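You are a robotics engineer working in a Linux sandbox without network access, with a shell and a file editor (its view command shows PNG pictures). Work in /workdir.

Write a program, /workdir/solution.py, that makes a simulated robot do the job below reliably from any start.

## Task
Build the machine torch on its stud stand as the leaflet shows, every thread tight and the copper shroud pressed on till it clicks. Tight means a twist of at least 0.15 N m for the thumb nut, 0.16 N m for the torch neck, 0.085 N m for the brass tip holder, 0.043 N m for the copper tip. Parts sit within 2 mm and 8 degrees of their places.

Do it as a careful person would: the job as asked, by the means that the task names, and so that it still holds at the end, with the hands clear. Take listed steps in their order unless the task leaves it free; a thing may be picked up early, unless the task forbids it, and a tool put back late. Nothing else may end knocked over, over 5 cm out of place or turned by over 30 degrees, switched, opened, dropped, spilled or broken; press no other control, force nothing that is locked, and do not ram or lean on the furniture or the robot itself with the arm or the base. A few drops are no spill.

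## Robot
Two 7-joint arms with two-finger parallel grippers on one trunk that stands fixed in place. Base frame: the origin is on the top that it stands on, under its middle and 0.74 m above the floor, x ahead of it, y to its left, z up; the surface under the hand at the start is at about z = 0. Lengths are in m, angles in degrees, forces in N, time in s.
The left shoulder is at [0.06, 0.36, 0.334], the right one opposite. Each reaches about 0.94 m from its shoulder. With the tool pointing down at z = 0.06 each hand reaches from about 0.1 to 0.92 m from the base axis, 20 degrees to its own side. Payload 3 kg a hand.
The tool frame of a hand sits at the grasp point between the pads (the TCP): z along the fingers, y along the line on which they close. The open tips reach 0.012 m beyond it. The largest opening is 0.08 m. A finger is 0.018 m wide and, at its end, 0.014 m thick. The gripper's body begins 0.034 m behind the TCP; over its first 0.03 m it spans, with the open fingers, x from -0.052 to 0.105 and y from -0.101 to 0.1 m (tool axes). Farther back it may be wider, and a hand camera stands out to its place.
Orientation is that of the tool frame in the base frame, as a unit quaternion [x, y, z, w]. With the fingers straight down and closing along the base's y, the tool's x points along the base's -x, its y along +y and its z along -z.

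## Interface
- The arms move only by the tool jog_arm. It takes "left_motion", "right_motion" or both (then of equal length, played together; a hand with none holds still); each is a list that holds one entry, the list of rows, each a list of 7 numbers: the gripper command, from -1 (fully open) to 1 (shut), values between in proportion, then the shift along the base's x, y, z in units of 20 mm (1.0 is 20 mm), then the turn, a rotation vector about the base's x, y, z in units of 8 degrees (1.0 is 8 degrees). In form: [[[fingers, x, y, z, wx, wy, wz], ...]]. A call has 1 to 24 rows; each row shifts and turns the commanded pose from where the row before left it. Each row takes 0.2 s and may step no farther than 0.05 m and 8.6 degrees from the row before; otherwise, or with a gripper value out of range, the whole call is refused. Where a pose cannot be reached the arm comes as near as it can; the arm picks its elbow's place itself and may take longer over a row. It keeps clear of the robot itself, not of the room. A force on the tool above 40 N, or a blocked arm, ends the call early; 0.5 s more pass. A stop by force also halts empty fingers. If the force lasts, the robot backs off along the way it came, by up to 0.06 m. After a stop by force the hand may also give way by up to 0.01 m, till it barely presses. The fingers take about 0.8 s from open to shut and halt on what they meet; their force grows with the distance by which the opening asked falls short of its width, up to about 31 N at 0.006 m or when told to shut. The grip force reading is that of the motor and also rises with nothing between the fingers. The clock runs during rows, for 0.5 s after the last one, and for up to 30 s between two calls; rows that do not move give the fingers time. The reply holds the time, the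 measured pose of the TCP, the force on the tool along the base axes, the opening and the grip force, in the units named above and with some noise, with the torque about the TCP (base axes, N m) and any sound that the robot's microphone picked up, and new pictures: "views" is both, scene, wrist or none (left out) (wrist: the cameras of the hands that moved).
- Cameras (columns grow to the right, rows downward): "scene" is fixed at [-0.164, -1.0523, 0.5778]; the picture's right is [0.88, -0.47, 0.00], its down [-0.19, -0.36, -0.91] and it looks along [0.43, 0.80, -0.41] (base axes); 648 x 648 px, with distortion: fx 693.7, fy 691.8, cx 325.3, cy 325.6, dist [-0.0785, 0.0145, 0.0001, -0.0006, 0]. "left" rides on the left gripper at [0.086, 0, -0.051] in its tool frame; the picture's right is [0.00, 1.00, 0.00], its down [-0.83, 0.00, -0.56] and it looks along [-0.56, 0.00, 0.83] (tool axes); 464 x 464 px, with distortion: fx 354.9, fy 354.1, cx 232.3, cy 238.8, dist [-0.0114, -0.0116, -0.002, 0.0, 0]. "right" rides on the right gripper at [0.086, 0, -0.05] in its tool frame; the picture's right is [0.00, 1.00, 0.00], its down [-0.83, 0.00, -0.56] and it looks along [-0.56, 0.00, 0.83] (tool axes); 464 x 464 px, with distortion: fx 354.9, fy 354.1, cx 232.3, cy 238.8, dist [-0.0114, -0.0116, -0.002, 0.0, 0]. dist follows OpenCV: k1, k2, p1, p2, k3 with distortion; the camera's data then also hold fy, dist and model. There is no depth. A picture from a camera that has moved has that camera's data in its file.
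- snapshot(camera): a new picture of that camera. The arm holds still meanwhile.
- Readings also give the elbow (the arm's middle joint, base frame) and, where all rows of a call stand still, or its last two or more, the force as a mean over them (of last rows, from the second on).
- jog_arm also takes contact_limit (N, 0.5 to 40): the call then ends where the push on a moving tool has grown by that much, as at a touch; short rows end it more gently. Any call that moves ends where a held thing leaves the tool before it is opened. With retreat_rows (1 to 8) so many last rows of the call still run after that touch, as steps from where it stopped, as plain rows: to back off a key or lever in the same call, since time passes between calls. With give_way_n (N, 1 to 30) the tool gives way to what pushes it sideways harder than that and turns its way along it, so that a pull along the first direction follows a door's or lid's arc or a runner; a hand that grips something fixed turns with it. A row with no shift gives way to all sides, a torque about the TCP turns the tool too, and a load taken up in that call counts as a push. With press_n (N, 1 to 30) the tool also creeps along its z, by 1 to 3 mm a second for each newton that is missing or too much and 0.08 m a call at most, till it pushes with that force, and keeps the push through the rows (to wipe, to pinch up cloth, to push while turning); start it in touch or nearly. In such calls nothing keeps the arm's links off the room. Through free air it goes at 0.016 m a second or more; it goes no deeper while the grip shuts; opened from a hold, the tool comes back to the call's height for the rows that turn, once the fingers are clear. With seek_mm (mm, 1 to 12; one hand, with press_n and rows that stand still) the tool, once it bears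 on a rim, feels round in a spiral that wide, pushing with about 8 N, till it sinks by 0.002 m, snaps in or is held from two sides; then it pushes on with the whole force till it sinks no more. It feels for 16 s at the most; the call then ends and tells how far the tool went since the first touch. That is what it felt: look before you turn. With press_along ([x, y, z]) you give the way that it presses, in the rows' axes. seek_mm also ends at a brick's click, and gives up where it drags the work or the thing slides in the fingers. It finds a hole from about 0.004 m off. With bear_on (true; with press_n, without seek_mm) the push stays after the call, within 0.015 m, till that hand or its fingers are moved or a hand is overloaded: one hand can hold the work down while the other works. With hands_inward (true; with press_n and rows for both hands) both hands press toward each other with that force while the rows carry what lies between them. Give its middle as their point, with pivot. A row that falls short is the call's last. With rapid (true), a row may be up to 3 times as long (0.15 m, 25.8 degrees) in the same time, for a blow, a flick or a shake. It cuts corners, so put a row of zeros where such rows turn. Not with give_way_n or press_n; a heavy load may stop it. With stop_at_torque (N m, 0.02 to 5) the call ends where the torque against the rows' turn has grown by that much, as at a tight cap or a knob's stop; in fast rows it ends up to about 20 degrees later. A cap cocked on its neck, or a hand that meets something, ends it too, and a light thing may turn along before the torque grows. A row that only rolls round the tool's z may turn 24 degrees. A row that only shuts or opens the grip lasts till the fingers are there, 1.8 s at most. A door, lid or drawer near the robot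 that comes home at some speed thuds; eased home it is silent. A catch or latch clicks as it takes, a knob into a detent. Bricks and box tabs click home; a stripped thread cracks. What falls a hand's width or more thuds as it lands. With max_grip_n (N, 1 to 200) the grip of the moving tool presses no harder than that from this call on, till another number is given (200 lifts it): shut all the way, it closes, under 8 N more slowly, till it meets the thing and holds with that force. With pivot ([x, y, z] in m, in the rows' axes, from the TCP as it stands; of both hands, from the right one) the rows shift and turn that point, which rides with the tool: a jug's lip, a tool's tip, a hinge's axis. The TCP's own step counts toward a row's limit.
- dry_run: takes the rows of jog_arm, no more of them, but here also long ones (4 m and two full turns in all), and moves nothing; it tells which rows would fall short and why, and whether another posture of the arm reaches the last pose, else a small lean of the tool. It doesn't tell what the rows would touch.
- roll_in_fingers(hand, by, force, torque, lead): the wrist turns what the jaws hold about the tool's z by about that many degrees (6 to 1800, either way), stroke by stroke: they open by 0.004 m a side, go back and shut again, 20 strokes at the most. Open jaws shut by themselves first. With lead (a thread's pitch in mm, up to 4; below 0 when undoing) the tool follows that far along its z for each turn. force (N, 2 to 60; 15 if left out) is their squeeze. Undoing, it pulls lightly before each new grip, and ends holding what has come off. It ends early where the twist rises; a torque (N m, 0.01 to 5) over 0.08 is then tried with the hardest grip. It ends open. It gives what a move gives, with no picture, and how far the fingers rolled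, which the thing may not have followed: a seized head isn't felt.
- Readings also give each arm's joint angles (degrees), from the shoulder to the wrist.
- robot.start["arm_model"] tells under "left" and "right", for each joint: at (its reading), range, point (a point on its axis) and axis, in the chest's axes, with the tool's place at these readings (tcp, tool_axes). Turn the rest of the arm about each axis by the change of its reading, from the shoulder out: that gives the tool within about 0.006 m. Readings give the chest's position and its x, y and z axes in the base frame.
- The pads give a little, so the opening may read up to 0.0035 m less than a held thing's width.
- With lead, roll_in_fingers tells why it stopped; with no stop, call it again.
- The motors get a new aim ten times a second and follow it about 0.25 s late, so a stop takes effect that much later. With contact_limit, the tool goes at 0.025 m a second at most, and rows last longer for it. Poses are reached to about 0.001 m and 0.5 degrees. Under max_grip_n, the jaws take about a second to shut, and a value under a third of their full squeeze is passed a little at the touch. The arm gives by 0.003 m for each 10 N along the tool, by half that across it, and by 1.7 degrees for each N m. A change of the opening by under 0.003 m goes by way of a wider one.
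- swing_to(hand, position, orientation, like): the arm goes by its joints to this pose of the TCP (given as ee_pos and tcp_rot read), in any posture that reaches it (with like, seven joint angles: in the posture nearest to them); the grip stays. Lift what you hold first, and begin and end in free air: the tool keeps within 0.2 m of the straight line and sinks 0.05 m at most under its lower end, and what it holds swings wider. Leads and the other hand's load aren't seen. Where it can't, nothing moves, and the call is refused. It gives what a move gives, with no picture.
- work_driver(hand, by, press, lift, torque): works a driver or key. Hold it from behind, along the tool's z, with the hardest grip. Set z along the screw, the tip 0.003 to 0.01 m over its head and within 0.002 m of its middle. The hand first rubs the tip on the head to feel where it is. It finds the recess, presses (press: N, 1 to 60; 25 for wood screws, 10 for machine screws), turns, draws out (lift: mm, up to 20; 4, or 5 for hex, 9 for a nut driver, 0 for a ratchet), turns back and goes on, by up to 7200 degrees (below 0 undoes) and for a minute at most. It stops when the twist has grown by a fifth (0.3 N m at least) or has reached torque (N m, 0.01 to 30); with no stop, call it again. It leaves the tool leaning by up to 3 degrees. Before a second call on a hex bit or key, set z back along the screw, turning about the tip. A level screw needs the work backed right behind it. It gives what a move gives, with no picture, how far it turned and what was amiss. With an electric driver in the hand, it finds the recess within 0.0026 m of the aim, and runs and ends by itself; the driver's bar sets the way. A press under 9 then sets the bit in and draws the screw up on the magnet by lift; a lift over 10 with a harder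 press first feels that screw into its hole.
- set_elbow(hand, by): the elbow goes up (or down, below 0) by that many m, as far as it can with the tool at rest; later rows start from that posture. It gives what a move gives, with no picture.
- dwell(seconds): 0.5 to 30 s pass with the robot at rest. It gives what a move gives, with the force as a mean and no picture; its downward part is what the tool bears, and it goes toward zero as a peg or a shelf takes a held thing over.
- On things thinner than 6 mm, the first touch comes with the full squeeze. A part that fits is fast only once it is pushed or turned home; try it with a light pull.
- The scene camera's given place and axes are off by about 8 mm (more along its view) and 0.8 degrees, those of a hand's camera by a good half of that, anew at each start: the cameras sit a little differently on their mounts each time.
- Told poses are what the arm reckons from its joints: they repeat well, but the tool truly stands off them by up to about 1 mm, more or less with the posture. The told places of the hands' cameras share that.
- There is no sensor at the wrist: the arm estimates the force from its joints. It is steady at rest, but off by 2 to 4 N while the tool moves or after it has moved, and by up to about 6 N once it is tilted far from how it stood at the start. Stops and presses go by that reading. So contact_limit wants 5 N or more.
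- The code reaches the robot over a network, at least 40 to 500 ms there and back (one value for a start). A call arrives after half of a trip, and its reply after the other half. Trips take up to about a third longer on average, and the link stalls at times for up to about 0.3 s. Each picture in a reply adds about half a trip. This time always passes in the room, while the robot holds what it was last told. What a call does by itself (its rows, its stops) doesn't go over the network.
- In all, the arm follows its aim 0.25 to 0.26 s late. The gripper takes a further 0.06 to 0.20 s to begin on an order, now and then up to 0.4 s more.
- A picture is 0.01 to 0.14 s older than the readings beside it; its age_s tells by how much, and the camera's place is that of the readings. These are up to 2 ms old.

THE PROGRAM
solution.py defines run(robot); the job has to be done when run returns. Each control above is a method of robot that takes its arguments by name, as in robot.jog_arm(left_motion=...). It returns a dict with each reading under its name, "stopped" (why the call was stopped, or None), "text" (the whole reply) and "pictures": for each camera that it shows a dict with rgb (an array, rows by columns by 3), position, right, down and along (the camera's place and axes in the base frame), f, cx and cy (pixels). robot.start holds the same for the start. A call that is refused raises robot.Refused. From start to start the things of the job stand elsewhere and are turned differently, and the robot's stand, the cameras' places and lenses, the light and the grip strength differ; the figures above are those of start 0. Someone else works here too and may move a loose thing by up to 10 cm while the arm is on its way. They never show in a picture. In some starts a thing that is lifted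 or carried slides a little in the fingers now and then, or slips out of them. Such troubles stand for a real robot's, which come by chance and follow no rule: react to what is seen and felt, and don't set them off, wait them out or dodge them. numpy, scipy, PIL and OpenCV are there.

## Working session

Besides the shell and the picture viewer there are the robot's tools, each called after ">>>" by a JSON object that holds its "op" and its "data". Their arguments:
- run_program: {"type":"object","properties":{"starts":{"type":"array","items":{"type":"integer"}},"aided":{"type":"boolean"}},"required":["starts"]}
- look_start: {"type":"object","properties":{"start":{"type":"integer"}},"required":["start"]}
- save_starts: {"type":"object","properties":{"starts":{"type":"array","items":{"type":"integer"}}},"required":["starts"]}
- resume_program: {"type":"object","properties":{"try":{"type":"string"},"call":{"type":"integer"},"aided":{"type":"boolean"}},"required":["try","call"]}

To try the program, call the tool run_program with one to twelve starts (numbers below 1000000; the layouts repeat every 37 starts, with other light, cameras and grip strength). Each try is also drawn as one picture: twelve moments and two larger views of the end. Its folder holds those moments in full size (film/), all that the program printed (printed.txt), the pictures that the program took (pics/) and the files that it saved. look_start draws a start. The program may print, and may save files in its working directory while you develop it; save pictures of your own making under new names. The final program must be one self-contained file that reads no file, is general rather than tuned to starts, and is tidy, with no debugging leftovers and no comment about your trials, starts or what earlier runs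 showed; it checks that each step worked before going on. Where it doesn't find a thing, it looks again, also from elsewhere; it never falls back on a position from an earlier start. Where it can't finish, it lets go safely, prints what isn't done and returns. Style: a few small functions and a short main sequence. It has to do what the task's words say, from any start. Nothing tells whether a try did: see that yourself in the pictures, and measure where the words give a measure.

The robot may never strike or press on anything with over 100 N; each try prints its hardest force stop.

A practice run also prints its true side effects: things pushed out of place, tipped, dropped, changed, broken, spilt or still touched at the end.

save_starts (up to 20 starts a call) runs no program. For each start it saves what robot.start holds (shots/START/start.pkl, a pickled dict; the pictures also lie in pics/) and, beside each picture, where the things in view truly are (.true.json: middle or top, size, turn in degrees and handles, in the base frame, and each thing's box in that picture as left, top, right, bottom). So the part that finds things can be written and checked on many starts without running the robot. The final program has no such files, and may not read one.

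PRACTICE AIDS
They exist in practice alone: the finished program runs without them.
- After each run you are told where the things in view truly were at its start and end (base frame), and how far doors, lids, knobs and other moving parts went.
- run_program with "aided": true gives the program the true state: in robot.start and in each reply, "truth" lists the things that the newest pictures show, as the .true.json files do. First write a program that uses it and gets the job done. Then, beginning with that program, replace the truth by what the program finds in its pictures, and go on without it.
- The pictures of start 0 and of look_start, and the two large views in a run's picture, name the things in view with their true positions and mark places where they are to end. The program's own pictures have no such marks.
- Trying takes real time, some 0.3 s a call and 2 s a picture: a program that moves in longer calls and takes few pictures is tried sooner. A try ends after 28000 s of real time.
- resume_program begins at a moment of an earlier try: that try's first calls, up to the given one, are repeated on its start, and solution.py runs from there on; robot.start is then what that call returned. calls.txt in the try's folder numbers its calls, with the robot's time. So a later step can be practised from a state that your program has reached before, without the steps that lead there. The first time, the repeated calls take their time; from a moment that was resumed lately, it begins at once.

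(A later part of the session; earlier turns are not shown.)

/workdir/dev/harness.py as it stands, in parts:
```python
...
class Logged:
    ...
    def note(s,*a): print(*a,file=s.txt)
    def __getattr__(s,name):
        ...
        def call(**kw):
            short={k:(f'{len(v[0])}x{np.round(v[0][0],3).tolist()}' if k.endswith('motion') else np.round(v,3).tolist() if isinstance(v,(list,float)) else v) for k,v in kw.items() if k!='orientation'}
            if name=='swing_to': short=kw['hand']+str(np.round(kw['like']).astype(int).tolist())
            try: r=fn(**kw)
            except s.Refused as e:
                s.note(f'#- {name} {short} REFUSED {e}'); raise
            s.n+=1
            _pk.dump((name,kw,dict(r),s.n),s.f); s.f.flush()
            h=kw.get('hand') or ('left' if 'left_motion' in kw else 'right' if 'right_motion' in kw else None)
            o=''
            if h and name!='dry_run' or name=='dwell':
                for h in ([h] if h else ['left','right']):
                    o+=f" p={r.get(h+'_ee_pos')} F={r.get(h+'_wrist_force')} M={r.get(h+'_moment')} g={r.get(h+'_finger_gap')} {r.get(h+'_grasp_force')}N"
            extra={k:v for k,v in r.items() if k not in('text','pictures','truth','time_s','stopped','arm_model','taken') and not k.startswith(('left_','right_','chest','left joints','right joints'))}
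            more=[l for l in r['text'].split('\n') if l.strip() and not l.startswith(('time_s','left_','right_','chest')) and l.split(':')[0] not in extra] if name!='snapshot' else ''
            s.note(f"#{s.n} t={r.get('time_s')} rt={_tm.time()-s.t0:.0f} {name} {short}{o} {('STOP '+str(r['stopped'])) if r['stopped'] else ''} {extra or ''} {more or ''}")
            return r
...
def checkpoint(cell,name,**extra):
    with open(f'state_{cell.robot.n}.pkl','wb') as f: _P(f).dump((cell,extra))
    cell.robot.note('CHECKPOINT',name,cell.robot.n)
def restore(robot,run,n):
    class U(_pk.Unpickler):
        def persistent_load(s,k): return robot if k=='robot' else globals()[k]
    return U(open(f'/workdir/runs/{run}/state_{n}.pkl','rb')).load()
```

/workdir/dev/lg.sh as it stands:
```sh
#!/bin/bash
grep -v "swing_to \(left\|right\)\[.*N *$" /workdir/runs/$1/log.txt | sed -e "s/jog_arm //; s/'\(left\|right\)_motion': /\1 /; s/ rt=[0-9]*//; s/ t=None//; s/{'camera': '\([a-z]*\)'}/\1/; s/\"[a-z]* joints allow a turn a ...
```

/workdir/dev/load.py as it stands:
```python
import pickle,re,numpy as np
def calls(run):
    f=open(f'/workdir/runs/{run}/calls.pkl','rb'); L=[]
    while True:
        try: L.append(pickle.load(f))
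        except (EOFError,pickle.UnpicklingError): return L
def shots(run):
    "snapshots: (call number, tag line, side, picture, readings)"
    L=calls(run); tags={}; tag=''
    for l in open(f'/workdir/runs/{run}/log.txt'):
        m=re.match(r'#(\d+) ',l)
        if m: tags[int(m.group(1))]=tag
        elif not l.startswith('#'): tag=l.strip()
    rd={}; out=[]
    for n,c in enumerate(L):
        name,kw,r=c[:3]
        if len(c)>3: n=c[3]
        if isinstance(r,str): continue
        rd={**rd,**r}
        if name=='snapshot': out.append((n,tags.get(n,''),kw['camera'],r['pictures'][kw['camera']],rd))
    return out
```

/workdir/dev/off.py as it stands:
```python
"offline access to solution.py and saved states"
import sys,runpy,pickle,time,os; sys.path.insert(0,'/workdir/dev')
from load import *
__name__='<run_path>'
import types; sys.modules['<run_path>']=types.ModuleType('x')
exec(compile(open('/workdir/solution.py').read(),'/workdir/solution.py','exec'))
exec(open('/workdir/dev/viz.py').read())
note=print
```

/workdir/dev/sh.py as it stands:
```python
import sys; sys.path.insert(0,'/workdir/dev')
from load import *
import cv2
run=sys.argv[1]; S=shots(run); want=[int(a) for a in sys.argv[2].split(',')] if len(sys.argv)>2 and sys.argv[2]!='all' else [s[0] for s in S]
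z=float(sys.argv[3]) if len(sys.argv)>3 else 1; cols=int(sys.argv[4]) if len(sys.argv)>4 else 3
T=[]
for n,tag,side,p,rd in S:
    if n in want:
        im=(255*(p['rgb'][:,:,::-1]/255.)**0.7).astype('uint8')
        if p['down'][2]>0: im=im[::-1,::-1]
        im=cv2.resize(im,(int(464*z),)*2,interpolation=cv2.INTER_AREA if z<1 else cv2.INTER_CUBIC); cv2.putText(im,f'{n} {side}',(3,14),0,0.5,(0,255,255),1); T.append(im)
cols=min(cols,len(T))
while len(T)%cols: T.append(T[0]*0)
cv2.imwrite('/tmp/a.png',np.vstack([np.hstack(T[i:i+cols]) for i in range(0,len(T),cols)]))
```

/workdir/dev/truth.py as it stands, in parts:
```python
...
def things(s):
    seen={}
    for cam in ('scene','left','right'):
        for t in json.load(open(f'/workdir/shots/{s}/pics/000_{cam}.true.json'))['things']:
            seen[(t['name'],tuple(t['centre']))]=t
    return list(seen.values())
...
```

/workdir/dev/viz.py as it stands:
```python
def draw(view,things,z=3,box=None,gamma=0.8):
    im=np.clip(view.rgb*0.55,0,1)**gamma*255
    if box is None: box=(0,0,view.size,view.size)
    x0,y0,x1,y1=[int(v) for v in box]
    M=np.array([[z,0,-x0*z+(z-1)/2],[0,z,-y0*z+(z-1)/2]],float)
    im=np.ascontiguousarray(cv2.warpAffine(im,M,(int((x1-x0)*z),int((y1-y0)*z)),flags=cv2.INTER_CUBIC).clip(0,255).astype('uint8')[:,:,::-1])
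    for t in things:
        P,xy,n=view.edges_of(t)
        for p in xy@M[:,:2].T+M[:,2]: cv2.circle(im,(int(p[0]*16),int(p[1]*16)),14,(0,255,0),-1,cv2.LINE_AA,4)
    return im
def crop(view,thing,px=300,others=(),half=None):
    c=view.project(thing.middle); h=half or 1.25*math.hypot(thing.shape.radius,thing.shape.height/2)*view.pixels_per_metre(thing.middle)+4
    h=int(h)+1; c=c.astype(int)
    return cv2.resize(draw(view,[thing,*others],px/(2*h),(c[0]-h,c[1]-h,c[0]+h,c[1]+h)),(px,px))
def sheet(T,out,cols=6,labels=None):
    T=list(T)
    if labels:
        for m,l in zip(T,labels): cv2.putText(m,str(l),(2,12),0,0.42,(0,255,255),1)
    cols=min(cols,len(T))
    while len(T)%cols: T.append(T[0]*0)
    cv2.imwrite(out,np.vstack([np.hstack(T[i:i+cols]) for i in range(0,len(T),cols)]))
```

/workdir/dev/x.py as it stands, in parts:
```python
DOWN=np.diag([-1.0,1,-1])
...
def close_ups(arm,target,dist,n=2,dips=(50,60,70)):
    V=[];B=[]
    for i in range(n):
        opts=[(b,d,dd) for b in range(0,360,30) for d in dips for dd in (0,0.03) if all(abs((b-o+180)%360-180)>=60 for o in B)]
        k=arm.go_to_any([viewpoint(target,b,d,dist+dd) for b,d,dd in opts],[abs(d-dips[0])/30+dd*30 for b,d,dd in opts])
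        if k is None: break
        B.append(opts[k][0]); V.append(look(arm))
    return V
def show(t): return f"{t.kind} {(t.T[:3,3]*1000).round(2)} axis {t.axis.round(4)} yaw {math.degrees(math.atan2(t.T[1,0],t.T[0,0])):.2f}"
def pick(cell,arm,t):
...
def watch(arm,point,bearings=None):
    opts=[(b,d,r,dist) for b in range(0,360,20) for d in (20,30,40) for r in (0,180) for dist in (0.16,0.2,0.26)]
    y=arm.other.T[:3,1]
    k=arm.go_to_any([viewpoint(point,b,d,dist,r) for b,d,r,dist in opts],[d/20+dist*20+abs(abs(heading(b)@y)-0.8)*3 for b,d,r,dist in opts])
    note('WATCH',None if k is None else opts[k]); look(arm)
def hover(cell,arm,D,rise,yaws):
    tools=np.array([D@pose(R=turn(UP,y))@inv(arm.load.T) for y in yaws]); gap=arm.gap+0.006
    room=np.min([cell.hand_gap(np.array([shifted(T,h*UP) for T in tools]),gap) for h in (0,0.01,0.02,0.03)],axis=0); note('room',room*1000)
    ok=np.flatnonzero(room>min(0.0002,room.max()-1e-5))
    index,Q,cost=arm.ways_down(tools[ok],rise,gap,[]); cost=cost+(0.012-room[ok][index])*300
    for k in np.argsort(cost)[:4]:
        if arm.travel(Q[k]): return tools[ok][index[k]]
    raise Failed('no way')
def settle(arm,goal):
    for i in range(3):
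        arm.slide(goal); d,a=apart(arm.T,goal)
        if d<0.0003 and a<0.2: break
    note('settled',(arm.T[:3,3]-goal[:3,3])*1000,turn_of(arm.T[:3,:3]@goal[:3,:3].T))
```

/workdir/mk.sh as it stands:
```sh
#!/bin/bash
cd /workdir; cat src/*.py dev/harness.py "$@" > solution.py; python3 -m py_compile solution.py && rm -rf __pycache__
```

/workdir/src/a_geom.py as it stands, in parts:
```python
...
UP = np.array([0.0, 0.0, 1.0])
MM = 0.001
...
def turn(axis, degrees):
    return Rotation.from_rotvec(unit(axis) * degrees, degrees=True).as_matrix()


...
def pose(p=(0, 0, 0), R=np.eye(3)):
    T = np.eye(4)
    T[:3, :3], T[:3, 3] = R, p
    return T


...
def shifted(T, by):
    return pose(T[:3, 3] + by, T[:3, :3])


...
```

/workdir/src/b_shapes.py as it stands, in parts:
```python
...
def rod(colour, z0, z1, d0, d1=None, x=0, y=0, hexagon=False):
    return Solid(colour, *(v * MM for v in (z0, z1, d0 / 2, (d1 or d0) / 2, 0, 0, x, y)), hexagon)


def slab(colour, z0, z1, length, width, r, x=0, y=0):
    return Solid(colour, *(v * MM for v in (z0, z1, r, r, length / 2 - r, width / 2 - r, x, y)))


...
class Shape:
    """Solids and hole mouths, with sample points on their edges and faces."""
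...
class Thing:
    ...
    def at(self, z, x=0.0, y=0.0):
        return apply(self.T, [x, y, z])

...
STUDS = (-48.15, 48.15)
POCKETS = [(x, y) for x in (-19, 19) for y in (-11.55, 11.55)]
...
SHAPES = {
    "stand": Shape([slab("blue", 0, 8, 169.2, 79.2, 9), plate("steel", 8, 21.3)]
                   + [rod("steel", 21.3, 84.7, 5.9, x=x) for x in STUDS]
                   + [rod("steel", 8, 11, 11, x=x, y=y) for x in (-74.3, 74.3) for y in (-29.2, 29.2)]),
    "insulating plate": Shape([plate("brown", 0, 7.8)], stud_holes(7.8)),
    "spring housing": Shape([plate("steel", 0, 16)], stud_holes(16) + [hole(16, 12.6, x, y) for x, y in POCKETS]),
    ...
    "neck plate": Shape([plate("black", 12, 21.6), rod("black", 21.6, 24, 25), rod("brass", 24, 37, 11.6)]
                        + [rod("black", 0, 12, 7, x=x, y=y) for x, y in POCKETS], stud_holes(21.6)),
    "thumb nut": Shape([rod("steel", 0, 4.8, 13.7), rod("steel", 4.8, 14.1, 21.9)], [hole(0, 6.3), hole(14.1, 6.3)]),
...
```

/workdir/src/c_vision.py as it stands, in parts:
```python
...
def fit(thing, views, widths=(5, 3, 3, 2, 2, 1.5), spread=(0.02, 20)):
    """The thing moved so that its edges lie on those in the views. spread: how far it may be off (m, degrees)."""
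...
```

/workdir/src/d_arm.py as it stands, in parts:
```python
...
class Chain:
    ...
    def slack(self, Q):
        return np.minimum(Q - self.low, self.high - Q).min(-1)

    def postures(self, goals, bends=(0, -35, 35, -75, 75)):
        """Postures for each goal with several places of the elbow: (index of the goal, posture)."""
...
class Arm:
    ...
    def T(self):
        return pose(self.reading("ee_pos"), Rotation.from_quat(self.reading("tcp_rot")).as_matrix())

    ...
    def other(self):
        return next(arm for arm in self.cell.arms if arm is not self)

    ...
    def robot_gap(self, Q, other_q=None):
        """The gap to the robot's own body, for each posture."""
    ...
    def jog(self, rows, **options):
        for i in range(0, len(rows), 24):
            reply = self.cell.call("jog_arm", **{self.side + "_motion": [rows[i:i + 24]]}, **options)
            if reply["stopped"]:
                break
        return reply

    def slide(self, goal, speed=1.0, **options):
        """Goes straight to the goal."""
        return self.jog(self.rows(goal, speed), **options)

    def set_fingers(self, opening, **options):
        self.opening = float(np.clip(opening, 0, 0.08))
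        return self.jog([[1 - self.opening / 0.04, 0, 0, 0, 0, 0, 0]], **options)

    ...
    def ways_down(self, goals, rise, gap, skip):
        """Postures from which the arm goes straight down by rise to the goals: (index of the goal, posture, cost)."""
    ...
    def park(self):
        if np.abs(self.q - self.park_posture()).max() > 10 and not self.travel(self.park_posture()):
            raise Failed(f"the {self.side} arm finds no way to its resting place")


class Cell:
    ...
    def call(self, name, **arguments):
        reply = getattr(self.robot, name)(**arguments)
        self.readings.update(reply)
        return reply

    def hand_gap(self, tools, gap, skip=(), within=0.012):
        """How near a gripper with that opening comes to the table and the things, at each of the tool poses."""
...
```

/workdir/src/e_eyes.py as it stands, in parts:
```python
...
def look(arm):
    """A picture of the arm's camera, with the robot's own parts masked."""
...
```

View /tmp/a.png

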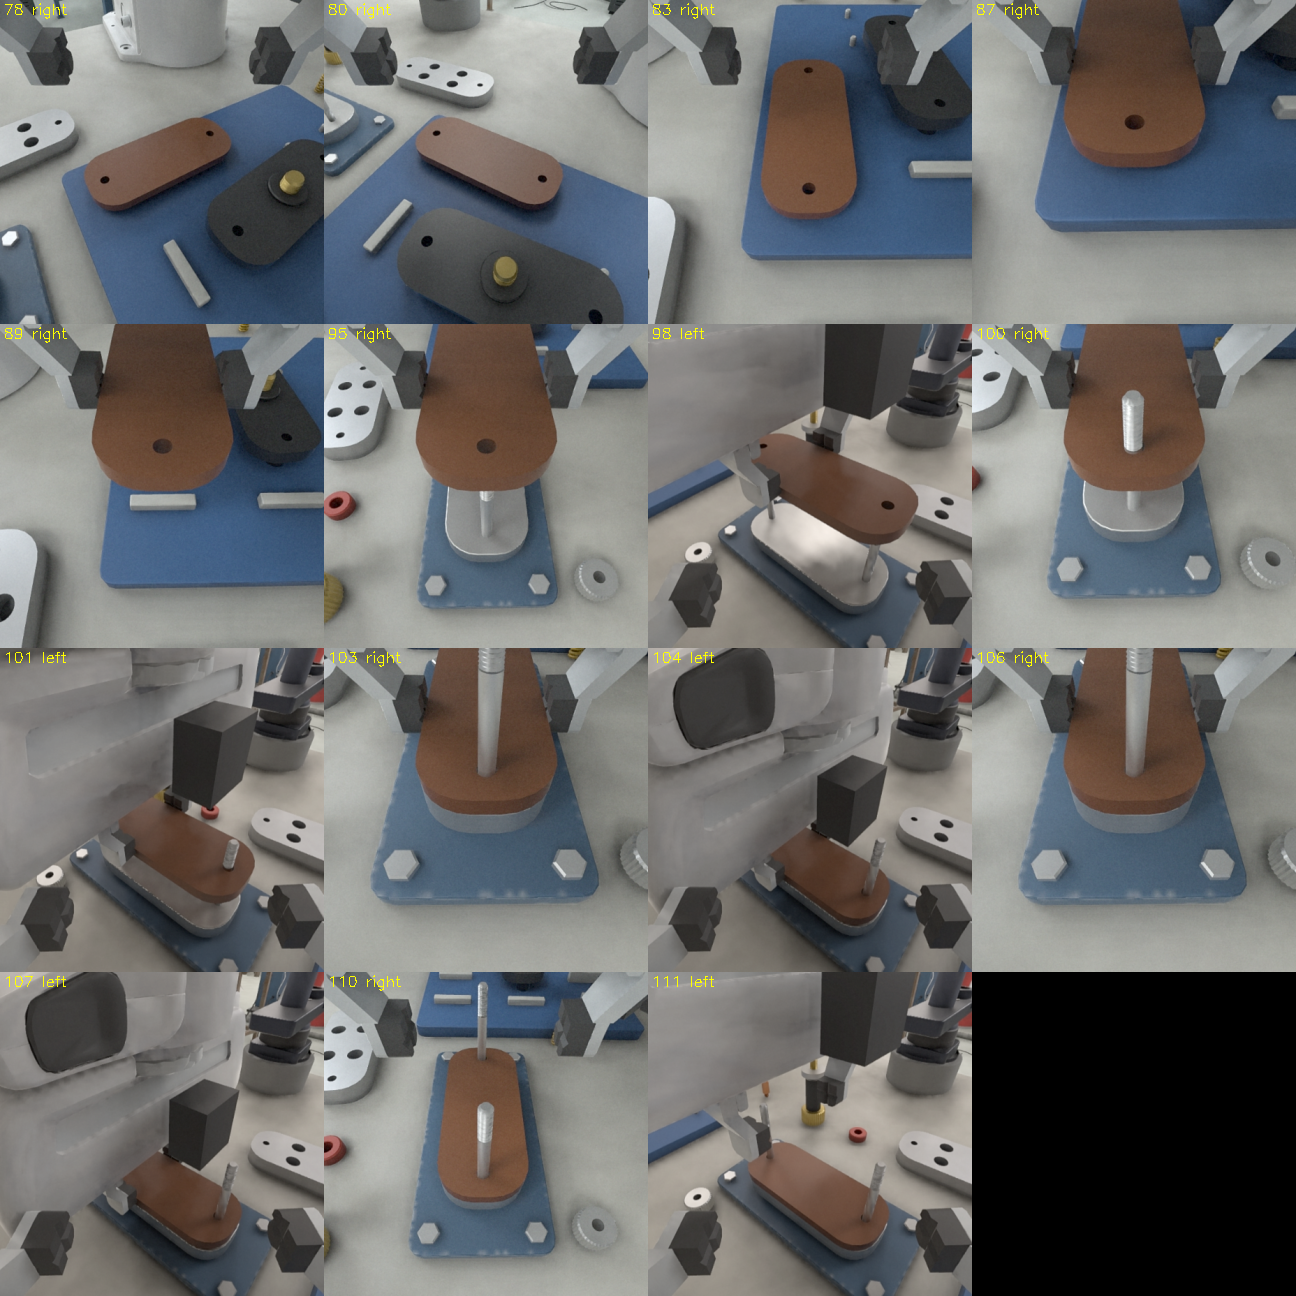

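```bash
cd /workdir && grep -E "^#(99|102|105) " runs/008_start24/log.txt | cut -c150-900; sed -i 's/plate("steel", 8, 21.3)/plate("steel", 8, 21.7)/; s/rod("steel", 21.3, 84.7/rod("steel", 21.7, 84.7/' src/b_shapes.py; cat >> dev/x.py <<'E'
def boards(cell):
    SHAPES['b1']=Shape([slab('blue',0,12,262,235,6)]); SHAPES['b2']=Shape([slab('blue',0,12,202,220,6)])
    if not any(t.kind=='b2' for t in cell.things): cell.things.append(Thing('b2',pose([0.354,-0.241,0],turn(UP,-93))))
def get(cell,kind,done=()): return [t for t in cell.things if t.kind==kind and t.score!=9][0]
def arm_for(cell,t):
    for arm in sorted(cell.arms,key=lambda a:abs(np.linalg.norm(t.T[:3,3]-a.foot)-0.47)): arm.other.park(); return arm
def leave(cell,arm,D,open_by=0.008,rise=0.06):
    arm.set_fingers(arm.gap+open_by); cell.things.append(Thing(arm.load.kind,D,9)); arm.load=None; arm.slide(shifted(arm.T,rise*UP)); look(arm)
def lower(cell,arm,goal,drop,limit=6):
    settle(arm,shifted(goal,drop*UP)); look(arm); checkpoint(cell,'hover '+arm.load.kind,goal=goal)
    r=arm.slide(shifted(goal,-0.003*UP),contact_limit=limit); note('DEPTH',(arm.T[:3,3]-goal[:3,3])*1000); look(arm)
    if arm.T[2,3]-goal[2,3]>0.004:
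        arm.jog([[1,0,0,0,0,0,0]]*2,press_n=8,seek_mm=3); note('DEPTH',(arm.T[:3,3]-goal[:3,3])*1000); look(arm)
E
cat > dev/e5.py <<'E'
def run(robot):
    robot=Logged(robot,111); cell,_=restore(robot,'008_start24',111); L,R=cell.arms; boards(cell)
    stand=get(cell,'stand'); R.load=None; cell.things.append(Thing('insulating plate',stand.T@pose([0,0,0.022]),9))
    L.park()
    t=get(cell,'spring housing'); A=arm_for(cell,t); pick(cell,A,t)
    D=stand.T@pose([0,0,0.030]); goal=hover(cell,A,D,0.08,(0,180)); lower(cell,A,goal,0.058); leave(cell,A,D)
    for x,y in POCKETS:
        t=get(cell,'die spring'); A=arm_for(cell,t); pick(cell,A,t)
        D=stand.T@pose([x*MM,y*MM,0.034]); goal=hover(cell,A,D,0.06,range(0,360,15)); lower(cell,A,goal,0.015); leave(cell,A,D,0.006)
    checkpoint(cell,'springs')
    t=get(cell,'neck plate'); A=arm_for(cell,t); pick(cell,A,t)
    D=stand.T@pose([0,0,0.045]); goal=hover(cell,A,D,0.06,(0,180)); watch(A.other,stand.at(0.085)); A.other.park()
    lower(cell,A,goal,0.032); leave(cell,A,D)
    for v in close_ups(A,stand.at(0.06),0.17,4,(25,35,45)): pass
    checkpoint(cell,'done')
E
sed -i 's/for d in (20,30,40) for r in (0,180) for dist in (0.16,0.2,0.26)/for d in (0,10,20,30,40) for r in (0,180) for dist in (0.2,0.24,0.28)/' dev/x.py; ./mk.sh dev/x.py dev/e5.py
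```

```text
 -0.9, 0.8] M=[0.08, 0.07, -0.09] g=0.0493 32.6N STOP stopped in row 2 (right hand): the force on the tool changed by as much as was asked (hand on the other arm); the commanded pose now lies on the row's line, as far along as the tool got {'stopped in row 2 (right hand)': "the force on the tool changed by as much as was asked (hand on the other arm); the commanded pose now lies on the row's line, as far along as the tool got"} ["right joints allow a turn about the tool's z of: [190.0, -220.0]"]
2, 0.1, -0.08] g=0.0493 32.4N STOP stopped in row 2 (right hand): it sank and bears again, or is held from two sides; the commanded pose is now the measured one {'the right tool went since the first touch': [-0.0007, -0.0015, -0.0299], 'stopped in row 2 (right hand)': 'it sank and bears again, or is held from two sides; the commanded pose is now the measured one'} ["right joints allow a turn about the tool's z of: [200.0, -230.0]"]
 2.0] M=[0.1, 0.01, -0.05] g=0.0493 32.6N STOP stopped in row 1 (right hand): the force on the tool changed by as much as was asked (hand on the other arm); the commanded pose now lies on the row's line, as far along as the tool got {'stopped in row 1 (right hand)': "the force on the tool changed by as much as was asked (hand on the other arm); the commanded pose now lies on the row's line, as far along as the tool got"} ["right joints allow a turn about the tool's z of: [200.0, -230.0]"]
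```

>>> {"op": "resume_program", "data": {"try": "008_start24", "call": 111}}

```text
start 24: the program crashed; ended at 413 s after 137 calls; force stops 0; side effects: none; picture: runs/009_start24/film.png
truly, at the start (base frame, m): insulating plate middle [0.26, 0.215, 0.023], turned -90.0 degrees; spring housing middle [0.17, 0.107, 0.008], turned 95.0 degrees; die spring middle [0.367, 0.13, 0.012], turned 51.0 degrees; die spring middle [0.485, 0.312, 0.012], turned -151.0 degrees; die spring middle [0.365, 0.439, 0.012], turned 25.0 degrees; die spring middle [0.249, 0.441, 0.012], turned 112.0 degrees; neck plate middle [0.335, 0.269, 0.031], turned -84.0 degrees; insulator ring middle [0.186, 0.001, 0.005], turned 175.0 degrees; gas diffuser middle [0.369, -0.297, 0.022], turned 152.0 degrees; thumb nut middle [0.352, -0.052, 0.008], turned -20.0 degrees; thumb nut middle [0.43, -0.044, 0.008], turned 2.0 degrees; torch neck middle [0.191, -0.06, 0.043], turned -162.0 degrees; brass tip holder middle [0.413, -0.263, 0.024], turned -171.0 degrees; copper tip middle [0.189, -0.147, 0.015], turned -98.0 degrees; copper shroud middle [0.189, -0.24, 0.029], turned -60.0 degrees; leaflet middle [0.635, 0.037, 0.133], turned -94.0 degrees
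truly, at the end (base frame, m): insulating plate middle [0.29, 0.019, 0.026], turned -90.0 degrees; spring housing middle [0.29, 0.021, 0.038], turned -90.0 degrees; die spring middle [0.301, 0.002, 0.046], turned 42.0 degrees; die spring middle [0.278, 0.002, 0.046], turned 179.0 degrees; die spring middle [0.301, 0.04, 0.046], turned -72.0 degrees; die spring middle [0.279, 0.04, 0.046], turned -120.0 degrees; neck plate middle [0.335, 0.269, 0.031], turned -84.0 degrees; insulator ring middle [0.186, 0.001, 0.005], turned 175.0 degrees; gas diffuser middle [0.369, -0.297, 0.022], turned 152.0 degrees; thumb nut middle [0.352, -0.052, 0.008], turned -20.0 degrees; thumb nut middle [0.43, -0.044, 0.008], turned 2.0 degrees; torch neck middle [0.191, -0.06, 0.043], turned -162.0 degrees; brass tip holder middle [0.413, -0.263, 0.024], turned -171.0 degrees; copper tip middle [0.189, -0.147, 0.015], turned -98.0 degrees; copper shroud middle [0.189, -0.24, 0.029], turned -60.0 degrees; blue plate board middle [0.343, 0.269, 0.013], turned -90.0 degrees
Traceback (most recent call last):
  File "solution.py", line 941, in run
    t=get(cell,'neck plate'); A=arm_for(cell,t); pick(cell,A,t)
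                                                 ~~~~^^^^^^^^^^
  File "solution.py", line 894, in pick
    else: raise Failed('no grasp')
          ^^^^^^^^^^^^^^^^^^^^^^^^
<run_path>.Failed: no grasp
```

```bash
cd /workdir && python3 - <<'E'
s=open('dev/harness.py').read()
s=s.replace("not k.startswith(('left_','right_','chest','left joints','right joints'))}","not k.startswith(('left_','right_','chest','left joints','right joints','stopped in'))}").replace("not l.startswith(('time_s','left_','right_','chest'))","not l.startswith(('time_s','left_','right_','chest','stopped in','left joints','right joints'))").replace("str(r['stopped']))","str(r['stopped']).split('; the commanded')[0].replace('the force on the tool changed by as much as was asked','TOUCH').replace('stopped in row ',''))")
open('dev/harness.py','w').write(s)
E
dev/lg.sh 009_start24 230 | grep -v snapshot | grep -v "^room\|^ [ 0-9]" | awk '/^#/ && !/contact_limit|seek|grip_n/ {next} {print}'
```

```text
LOOK spring housing
truth spring housing [170. 107.   0.] axis [0. 0. 1.] yaw 95.00
fit spring housing [170.38 107.13  -0.11] axis [-0.0076 -0.0023  1.    ] yaw 94.41
GRASP 0.0028894533916500103
pre spring housing [170.75 106.59  -0.27] axis [ 0.0001 -0.0008  1.    ] yaw 94.54
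#123 t=232.8 {right 1x[-0.555, -0.013, 0.028, -0.296, -0.042, 0.039, -0.007], contact_limit: 8} p=[0.1682, 0.1212, 0.0151] F=[-0.6, -0.2, -0.8] M=[0.05, -0.23, -0.05] g=0.0623 0.2N   []
#124 t=234.7 {right 1x[1.0, 0.0, 0.0, 0.0, 0.0, 0.0, 0.0], max_grip_n: 200} p=[0.1684, 0.1212, 0.0155] F=[-1.3, -0.9, -0.4] M=[0.14, -0.17, -0.05] g=0.0499 33.1N   []
HELD spring housing [-14.15   0.    15.65] axis [-0.0027 -0.0029 -1.    ] yaw -0.27
settled [-0.2515  0.2773 -0.197 ] [ 0.0053 -0.4801 -0.0591]
CHECKPOINT hover spring housing 134
#135 t=250.1 {right 3x[1.0, 0.004, -0.005, -1.013, -0.0, 0.02, 0.002], contact_limit: 6} p=[0.2903, 0.0055, 0.0974] F=[0.2, -3.2, -1.4] M=[0.1, -0.05, -0.07] g=0.0499 33.2N STOP stopped in row 1 (right hand): the force on the tool
DEPTH [-0.0515 -1.3227 51.903 ]
#137 t=256.5 {right 2x[1, 0, 0, 0, 0, 0, 0], press_n: 8, seek_mm: 3} p=[0.2903, 0.0052, 0.0454] F=[0.2, -1.1, -2.6] M=[0.02, -0.06, -0.16] g=0.0499 33.1N STOP stopped in row 2 (right hand): it sank and bears again, or is held from
DEPTH [-0.0515 -1.6227 -0.097 ]
LOOK die spring
truth die spring [367. 130.   0.] axis [0. 0. 1.] yaw 51.00
fit die spring [366.95 130.25   0.48] axis [-0.0119 -0.0052  0.9999] yaw 54.62
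GRASP 0.004475923633046216
pre die spring [366.79 131.47   0.47] axis [-0.  0.  1.] yaw 55.47
#155 t=285.2 {left 1x[0.415, 0.006, -0.025, -0.291, 0.002, -0.02, -0.045], contact_limit: 8} p=[0.3667, 0.1298, 0.0278] F=[1.0, 1.1, -0.6] M=[-0.1, 0.16, 0.05] g=0.023 0.1N   []
#156 t=287.1 {left 1x[1.0, 0.0, 0.0, 0.0, 0.0, 0.0, 0.0], max_grip_n: 15} p=[0.3667, 0.1298, 0.0279] F=[0.6, 0.7, -0.4] M=[-0.03, 0.13, 0.04] g=0.0114 13.5N   []
HELD die spring [ 0.36  0.   27.42] axis [ 0.0002 -0.0028 -1.    ] yaw 44.87
settled [ 0.1083 -0.445   0.1875] [-0.0136  0.0006 -0.0414]
CHECKPOINT hover die spring 164
#165 t=297.2 {left 1x[1.0, -0.005, 0.022, -0.909, 0.002, -0.0, 0.005], contact_limit: 6} p=[0.3021, 0.0014, 0.0616] F=[-0.9, 1.4, 0.5] M=[-0.13, 0.05, 0.0] g=0.0114 13.2N STOP stopped in row 1 (left hand): the force on the tool ch
DEPTH [ 0.0083 -0.245   0.2875]
LOOK die spring
truth die spring [485. 312.   0.] axis [0. 0. 1.] yaw -151.00
fit die spring [485.17 311.59   0.38] axis [-0.0174  0.0388  0.9991] yaw -148.80
GRASP 0.012
pre die spring [484.76 312.68   0.36] axis [0. 0. 1.] yaw -148.84
#178 t=314.2 {left 1x[0.415, 0.013, 0.012, -0.261, 0.028, 0.004, -0.014], contact_limit: 8} p=[0.4853, 0.312, 0.0296] F=[-0.7, -0.2, 2.2] M=[0.01, -0.02, 0.11] g=0.0234 0.2N   []
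#179 t=316.1 {left 1x[1.0, 0.0, 0.0, 0.0, 0.0, 0.0, 0.0], max_grip_n: 15} p=[0.4851, 0.3118, 0.0295] F=[-0.9, 0.4, 2.1] M=[0.0, -0.02, 0.1] g=0.0109 15.5N   []
HELD die spring [-0.1   0.   29.13] axis [ 0.0012  0.0062 -1.    ] yaw 164.53
settled [ 0.1756  0.0283 -0.1152] [ 0.4071  0.3095 -0.0534]
CHECKPOINT hover die spring 188
#189 t=328.1 {left 1x[1.0, -0.009, -0.001, -0.894, -0.051, -0.039, 0.007], contact_limit: 6} p=[0.2794, 0.0024, 0.0632] F=[-0.7, 1.3, 1.0] M=[-0.07, -0.09, -0.08] g=0.0108 16.0N STOP stopped in row 1 (left hand): the force on the 
DEPTH [0.3756 0.2283 0.1848]
LOOK die spring
truth die spring [365. 439.   0.] axis [0. 0. 1.] yaw 25.00
fit die spring [364.72 439.38  -1.19] axis [-0.0015 -0.0079  1.    ] yaw 36.09
GRASP 0.012
pre die spring [364.4  439.39  -1.2 ] axis [0. 0. 1.] yaw 36.15
#203 t=345.5 {left 1x[0.415, 0.005, -0.026, -0.309, -0.018, 0.009, -0.066], contact_limit: 8} p=[0.3651, 0.4384, 0.0267] F=[-0.6, 1.1, 0.2] M=[-0.08, 0.04, -0.02] g=0.0238 0.1N   []
#204 t=347.4 {left 1x[1.0, 0.0, 0.0, 0.0, 0.0, 0.0, 0.0], max_grip_n: 15} p=[0.365, 0.4391, 0.027] F=[-0.4, 1.5, -0.1] M=[-0.13, -0.04, 0.03] g=0.0112 14.6N   []
HELD die spring [-0.17  0.   28.19] axis [ 0.0013  0.0025 -1.    ] yaw -0.45
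settled [ 0.5637  0.1605 -0.7779] [-0.0875  0.4387 -0.0683]
CHECKPOINT hover die spring 213
#214 t=360.3 {left 1x[1.0, -0.028, -0.008, -0.861, 0.011, -0.055, 0.009], contact_limit: 6} p=[0.3014, 0.0397, 0.0606] F=[1.4, 1.0, 0.0] M=[-0.15, 0.12, -0.02] g=0.0112 15.0N STOP stopped in row 1 (left hand): the force on the too
DEPTH [-0.7363 -0.2395 -1.4779]
LOOK die spring
truth die spring [249. 441.   0.] axis [0. 0. 1.] yaw 112.00
fit die spring [249. 441.   0.] axis [0. 0. 1.] yaw 112.00
GRASP 0.012
pre die spring [248.63 440.44  -0.  ] axis [0. 0. 1.] yaw 112.03
#225 t=376.1 {left 1x[0.415, -0.01, 0.0, -0.27, -0.024, -0.016, 0.02], contact_limit: 8} p=[0.2493, 0.441, 0.0286] F=[-0.6, 1.0, 0.8] M=[-0.19, 0.01, -0.05] g=0.0232 0.1N   []
#226 t=378.0 {left 1x[1.0, 0.0, 0.0, 0.0, 0.0, 0.0, 0.0], max_grip_n: 15} p=[0.2494, 0.4406, 0.0282] F=[0.2, -0.5, 1.2] M=[-0.07, 0.04, -0.03] g=0.0116 12.1N   []
HELD die spring [ 0.32  0.   28.2 ] axis [-0.0039  0.0022 -1.    ] yaw -44.84
settled [-0.0334 -0.1093  0.2121] [0.2732 0.2416 0.0111]
CHECKPOINT hover die spring 237
#238 t=395.8 {left 1x[1.0, 0.002, 0.005, -0.911, -0.034, -0.03, -0.001], contact_limit: 6} p=[0.2791, 0.0408, 0.0617] F=[-0.3, 0.4, 1.5] M=[-0.01, 0.04, 0.02] g=0.0114 15.3N STOP stopped in row 1 (left hand): the force on the tool
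DEPTH [-0.0334  0.7907 -0.3879]
CHECKPOINT springs 242
LOOK neck plate
truth neck plate [335. 269.  12.] axis [0. 0. 1.] yaw -84.00
fit neck plate [335.35 270.    11.97] axis [-0.0062  0.0017  1.    ] yaw -83.62
```

```bash
cd /workdir && cat > /tmp/t.py <<'E'
exec(open('/workdir/dev/off.py').read())
cell,_=restore(None,'009_start24',242); L,R=cell.arms; boards(cell)
print([t.kind for t in cell.things])
t=get(cell,'neck plate')
G=np.array([pose(R=turn(UP,y))@pose([0,0,0.025],DOWN) for y in (0,180)]); tools=t.T@G
print(cell.hand_gap(tools,0.062,[t]))
for arm in cell.arms:
    i,Q=arm.chain.postures(tools); print(i,Q,arm.robot_gap(Q),arm.chain.slack(Q))
    print(arm.ways_down(tools,0.05,0.062,[t]))
E
python3 /tmp/t.py; tail -8 runs/009_start24/log.txt | cut -c1-200
```

```text
['leaflet', 'neck plate', 'insulator ring', 'gas diffuser', 'thumb nut', 'thumb nut', 'torch neck', 'brass tip holder', 'copper tip', 'copper shroud', 'stand', 'b1', 'b2', 'insulating plate', 'spring housing', 'die spring', 'die spring', 'die spring', 'die spring']
[0.012 0.012]
[0 0 0 1 1] [[  56.926    13.2978  -21.1775  165.7167   68.7009    5.1122 -116.339 ]
 [ -20.4472   13.3125   21.2466  165.7073  -68.7859    5.1393  -14.9975]
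 [  17.1081   10.1522   -4.7298  171.9152  -20.5801   -2.201   -50.965 ]
 [  56.9396   13.3038  -21.2101  165.7098   68.6974    5.1221   63.6469]
 [ -20.4876   13.3176   21.2722  165.7011  -68.7784    5.1474 -195.0209]] [0.0507 0.1173 0.0962 0.0507 0.1173] [8.2833 8.2927 2.0848 8.2902 8.2989]
(array([], dtype=int64), array([], shape=(0, 7), dtype=float64), array([], dtype=float64))
[0 0 0 1 1 1 1 1] [[  38.5564   54.5375   33.0021   90.5077  -37.6937   46.5081 -188.7964]
 [ 113.4702   75.33    -64.1419   87.49     72.6783   65.7728  117.1099]
 [  19.2499   75.3875   64.2224   87.4948  -72.76     65.828  -176.3331]
 [  66.3858   47.6569   -0.0009   92.4715    0.0056   39.8703  -29.6222]
 [  94.2065   54.5352  -32.9935   90.5173   37.6943   46.5042  -50.4455]
 [  38.5535   54.5295   33.002    90.5235  -37.6944   46.5008   -8.7918]
 [ 113.4796   75.3249  -64.1415   87.5055   72.6794   65.7687  -62.8945]
 [  19.2431   75.3824   64.222    87.5103  -72.7611   65.824     3.6738]] [-0.072  -0.0488 -0.0563 -0.0437 -0.0251 -0.072  -0.0487 -0.0563] [20.2036  1.8901 23.6125 51.3431 44.4648 44.4705 23.6751 23.6176]
(array([], dtype=int64), array([], shape=(0, 7), dtype=float64), array([], dtype=float64))
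#243 t=403.5 rt=349 swing_to left[37, -7, -1, 163, 1, 27, -47] p=[0.3469, 0.1512, 0.1293] F=[0.0, -0.1, 0.2] M=[-0.09, -0.07, -0.06] g=0.0174 0.1N   
#244 t=407.3 rt=354 swing_to left[16, -12, 0, 167, 3, 31, -167] p=[0.366, 0.2692, 0.1346] F=[0.9, -1.1, 0.4] M=[0.1, 0.02, -0.05] g=0.0174 0.0N   
#245 t=None rt=355 snapshot {'camera': 'left'}   
#246 t=410.1 rt=358 swing_to left[53, -16, -35, 168, -25, 32, -199] p=[0.3504, 0.2414, 0.1348] F=[1.2, 0.3, -1.1] M=[0.05, 0.13, -0.06] g=0.0174 0.0N   
#247 t=None rt=360 snapshot {'camera': 'left'}   
truth neck plate [335. 269.  12.] axis [0. 0. 1.] yaw -84.00
fit neck plate [335.35 270.    11.97] axis [-0.0062  0.0017  1.    ] yaw -83.62
#248 t=412.6 rt=362 jog_arm {'left_motion': '1x[-0.555, 0.0, 0.0, 0.0, 0.0, 0.0, 0.0]'} p=[0.3504, 0.2415, 0.1348] F=[1.2, 0.4, -0.6] M=[-0.03, 0.07, -0.09] g=0.0616 0.1N   ["left joints allow a turn 
```

```bash
cd /workdir && sed -i 's/-0.47)): arm.other/-0.52)): arm.other/' dev/x.py && cat > dev/e5.py <<'E'
def run(robot):
    robot=Logged(robot,242); cell,_=restore(robot,'009_start24',242); L,R=cell.arms; boards(cell)
    stand=get(cell,'stand')
    t=get(cell,'neck plate'); A=arm_for(cell,t); pick(cell,A,t)
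    D=stand.T@pose([0,0,0.045]); goal=hover(cell,A,D,0.09,(0,180)); watch(A.other,stand.at(0.14)); A.other.park()
    lower(cell,A,goal,0.032); leave(cell,A,D)
    V=close_ups(A,stand.at(0.06),0.17,4,(25,35,45))
    note(show(fit(cell.things[-1],V,(12,8,5,3,2,2))))
    t=get(cell,'thumb nut'); A=arm_for(cell,t); pick(cell,A,t)
    D=stand.T@pose([STUDS[0]*MM,0,0.0847]); goal=hover(cell,A,D,0.03,range(0,360,15))
    settle(A,shifted(goal,0.004*UP)); look(A); checkpoint(cell,'hover nut',goal=goal)
    A.slide(shifted(goal,-0.02*UP),contact_limit=5); note('DEPTH',(A.T[:3,3]-goal[:3,3])*1000); look(A)
    checkpoint(cell,'nut touches',goal=goal)
    for k in range(2):
        r=cell.call('roll_in_fingers',hand=A.side,by=720,force=15,torque=0.17,lead=1.0); note('DEPTH',(A.T[:3,3]-goal[:3,3])*1000); look(A)
E
./mk.sh dev/x.py dev/e5.py
```

```text
(no output)
```

>>> {"op": "resume_program", "data": {"try": "009_start24", "call": 242}}

```text
start 24: the program crashed; ended at 510 s after 56 calls; force stops 0; side effects: none; picture: runs/010_start24/film.png
truly, at the start (base frame, m): insulating plate middle [0.26, 0.215, 0.023], turned -90.0 degrees; spring housing middle [0.17, 0.107, 0.008], turned 95.0 degrees; die spring middle [0.367, 0.13, 0.012], turned 51.0 degrees; die spring middle [0.485, 0.312, 0.012], turned -151.0 degrees; die spring middle [0.365, 0.439, 0.012], turned 25.0 degrees; die spring middle [0.249, 0.441, 0.012], turned 112.0 degrees; neck plate middle [0.335, 0.269, 0.031], turned -84.0 degrees; insulator ring middle [0.186, 0.001, 0.005], turned 175.0 degrees; gas diffuser middle [0.369, -0.297, 0.022], turned 152.0 degrees; thumb nut middle [0.352, -0.052, 0.008], turned -20.0 degrees; thumb nut middle [0.43, -0.044, 0.008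], turned 2.0 degrees; torch neck middle [0.191, -0.06, 0.043], turned -162.0 degrees; brass tip holder middle [0.413, -0.263, 0.024], turned -171.0 degrees; copper tip middle [0.189, -0.147, 0.015], turned -98.0 degrees; copper shroud middle [0.189, -0.24, 0.029], turned -60.0 degrees; leaflet middle [0.635, 0.037, 0.133], turned -94.0 degrees
truly, at the end (base frame, m): insulating plate middle [0.29, 0.019, 0.026], turned -90.0 degrees; spring housing middle [0.29, 0.021, 0.038], turned -90.0 degrees; die spring middle [0.302, 0.002, 0.046], turned 42.0 degrees; die spring middle [0.301, 0.04, 0.046], turned -72.0 degrees; neck plate middle [0.289, 0.019, 0.065], turned -90.0 degrees; insulator ring middle [0.186, 0.001, 0.005], turned 175.0 degrees; gas diffuser middle [0.369, -0.297, 0.022], turned 152.0 degrees; thumb nut middle [0.352, -0.052, 0.008], turned -20.0 degrees; thumb nut middle [0.43, -0.044, 0.008], turned 2.0 degrees; torch neck middle [0.191, -0.06, 0.043], turned -162.0 degrees; brass tip holder middle [0.413, -0.263, 0.024], turned -171.0 degrees; copper tip middle [0.189, -0.147, 0.015], turned -98.0 degrees; copper shroud middle [0.189, -0.24, 0.029], turned -60.0 degrees; blue neck board middle [0.354, -0.241, 0.011], turned -93.0 degrees; leaflet middle [0.635, 0.037, 0.133], turned -94.0 degrees; blue plate board middle [0.343, 0.269, 0.013], turned -90.0 degrees
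Traceback (most recent call last):
  File "solution.py", line 939, in run
    t=get(cell,'thumb nut'); A=arm_for(cell,t); pick(cell,A,t)
                                                ~~~~^^^^^^^^^^
  File "solution.py", line 894, in pick
    else: raise Failed('no grasp')
          ^^^^^^^^^^^^^^^^^^^^^^^^
<run_path>.Failed: no grasp
```

```bash
cd /workdir && dev/lg.sh 010_start24 230 | grep -v "^room\|^ [ 0-9]" | awk '/^#/ && !/contact_limit|seek|grip_n|snapsh/ {next} {print}'; python3 dev/sh.py 010_start24 all 0.7 4
```

```text
LOOK neck plate
#250 snapshot right   
#252 snapshot right   
truth neck plate [335. 269.  12.] axis [0. 0. 1.] yaw -84.00
fit neck plate [335.34 269.22  12.1 ] axis [-0.0075  0.0027  1.    ] yaw -83.59
GRASP 0.012
#255 snapshot right   
pre neck plate [335.17 270.    11.94] axis [-0.0001  0.0007  1.    ] yaw -83.76
#257 t=430.2 {right 1x[-0.555, 0.01, 0.019, -0.29, 0.02, 0.001, -0.009], contact_limit: 8} p=[0.3349, 0.2693, 0.0373] F=[-0.1, -1.8, 0.6] M=[0.17, 0.14, 0.0] g=0.0619 0.2N   
#258 t=432.0 {right 1x[1.0, 0.0, 0.0, 0.0, 0.0, 0.0, 0.0], max_grip_n: 200} p=[0.3348, 0.2692, 0.0373] F=[1.2, -0.4, 0.3] M=[0.16, 0.22, -0.03] g=0.0497 33.1N   
#259 snapshot right   
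HELD neck plate [-0.03  0.   25.2 ] axis [-0.  0. -1.] yaw 0.07
#261 snapshot right   
WATCH (220, 0, 0, 0.2)
#266 snapshot left   
settled [-0.2632  0.5111 -0.4899] [-0.1623  0.324   0.2433]
#272 snapshot right   
CHECKPOINT hover neck plate 272
#273 t=456.6 {right 2x[1.0, 0.007, -0.013, -0.863, 0.01, -0.02, -0.015], contact_limit: 6} p=[0.2906, 0.0208, 0.0959] F=[-0.6, 0.1, -2.7] M=[-0.02, -0.18, -0.03] g=0.0497 32.7N STOP 1 (right hand): TOUCH  
DEPTH [ 0.1368 -0.1889 25.8101]
#274 snapshot right   
#275 t=470.4 {right 2x[1, 0, 0, 0, 0, 0, 0], press_n: 8, seek_mm: 3} p=[0.2895, 0.0194, 0.0713] F=[2.3, -1.1, -3.8] M=[0.18, 0.02, 0.06] g=0.0497 33.1N STOP 2 (right hand): it sank and bears again, or is held from two sides {the r
DEPTH [-0.9632 -1.5889  1.2101]
#276 snapshot right   
#279 snapshot right   
#281 snapshot right   
#283 snapshot right   
#285 snapshot right   
#288 snapshot right   
neck plate [290.04  19.71  46.55] axis [-0.002  -0.0024  1.    ] yaw 89.84
LOOK thumb nut
#295 snapshot left   
#297 snapshot left   
truth thumb nut [352. -52.   0.] axis [0. 0. 1.] yaw -20.00
fit thumb nut [353.42 -51.3    0.7 ] axis [-0.0641  0.0049  0.9979] yaw -15.88
```

View /tmp/a.png

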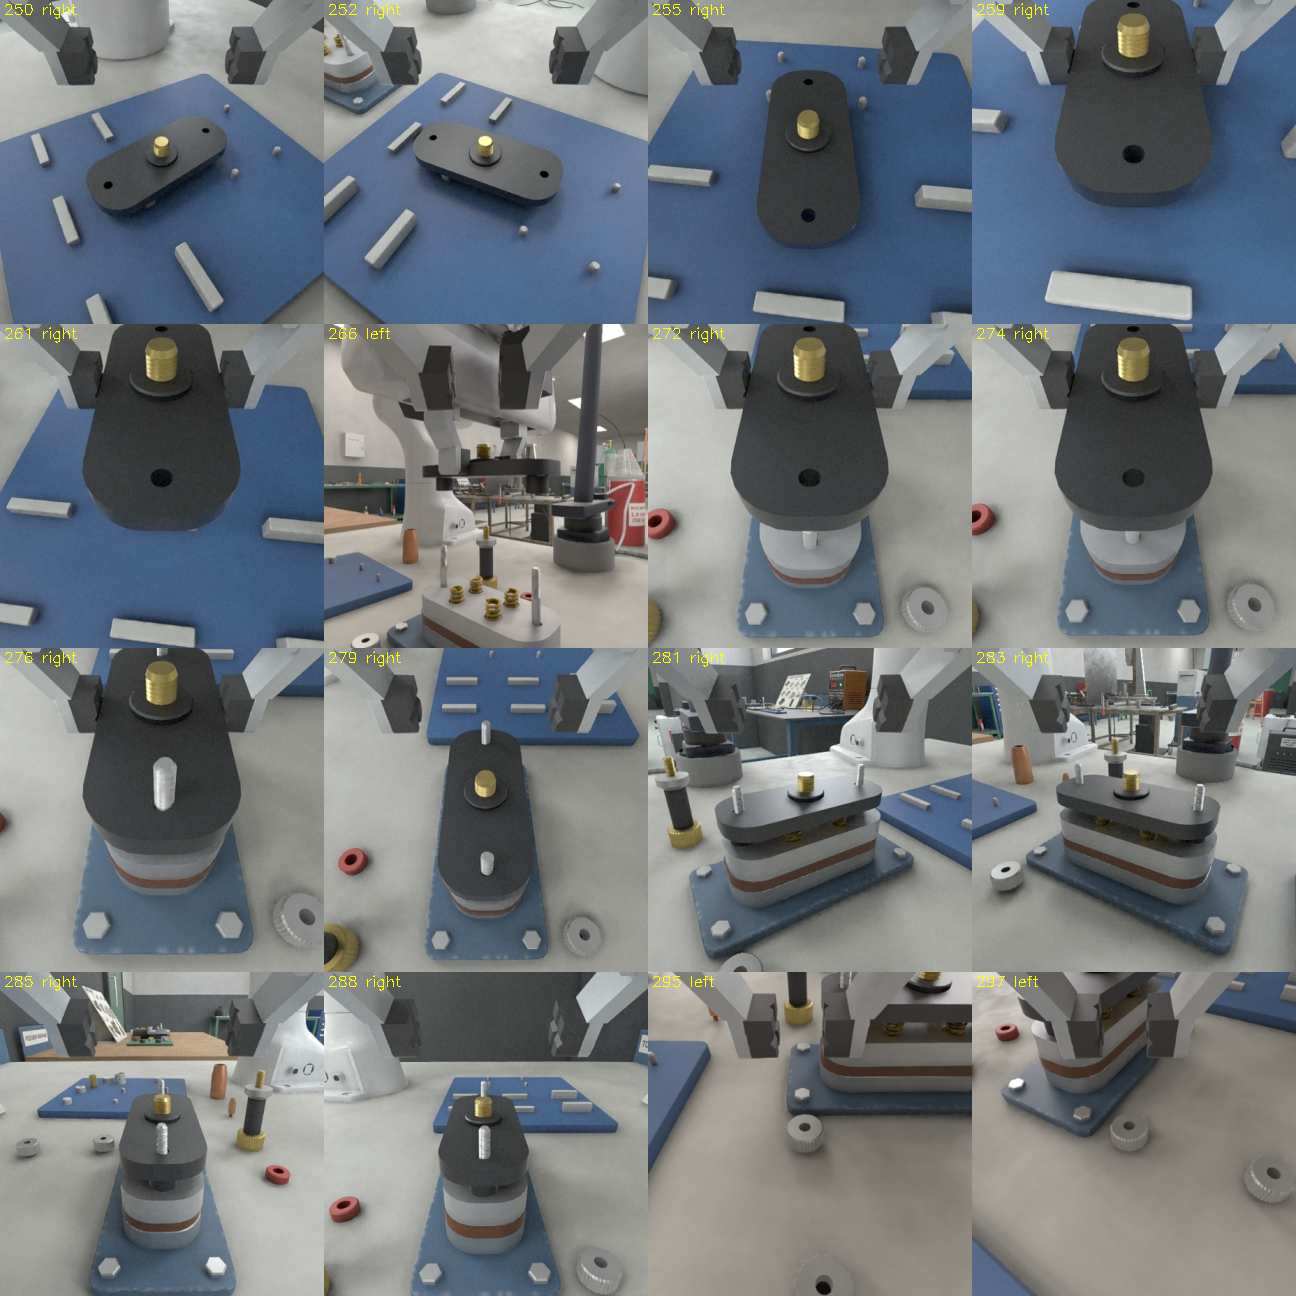

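```bash
cd /workdir && python3 - <<'E'
s=open('src/b_shapes.py').read()
s=s.replace('''[rod("black", 0, 12, 7, x=x, y=y) for x, y in POCKETS]''','''[rod("black", 0, 12, 14, x=x) for x in STUDS]''')
open('src/b_shapes.py','w').write(s)
s=open('dev/harness.py').read()
s+='''def note(*a): pass
'''
open('dev/harness.py','w').write(s)
E
cat > dev/e5.py <<'E'
def run(robot):
    robot=Logged(robot,288); cell,_=restore(robot,'010_start24',272); L,R=cell.arms; boards(cell)
    for c in (__import__('pickle').load(f) for f in [open('/workdir/runs/010_start24/calls.pkl','rb')]*47): cell.readings.update(c[2])
    stand=get(cell,'stand'); R.load=None; R.opening=R.gap; cell.things.append(Thing('neck plate',stand.T@pose([0,0,0.046]),9))
    stand.T[:2,3]=0.290,0.0201
    t=[t for t in cell.things if t.kind=='thumb nut'][1]; A=arm_for(cell,t); pick(cell,A,t)
    D=stand.T@pose([STUDS[0]*MM,0,0.0847]); goal=hover(cell,A,D,0.03,range(0,360,15))
    settle(A,shifted(goal,0.004*UP)); look(A); checkpoint(cell,'hover nut',goal=goal)
    A.slide(shifted(goal,-0.02*UP),contact_limit=5); note('DEPTH',(A.T[:3,3]-goal[:3,3])*1000); look(A)
    checkpoint(cell,'nut touches',goal=goal)
    for k in range(2):
        r=cell.call('roll_in_fingers',hand=A.side,by=720,force=15,torque=0.17,lead=1.0); note('DEPTH',(A.T[:3,3]-goal[:3,3])*1000); look(A)
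E
./mk.sh dev/x.py dev/e5.py
```

```text
(no output)
```

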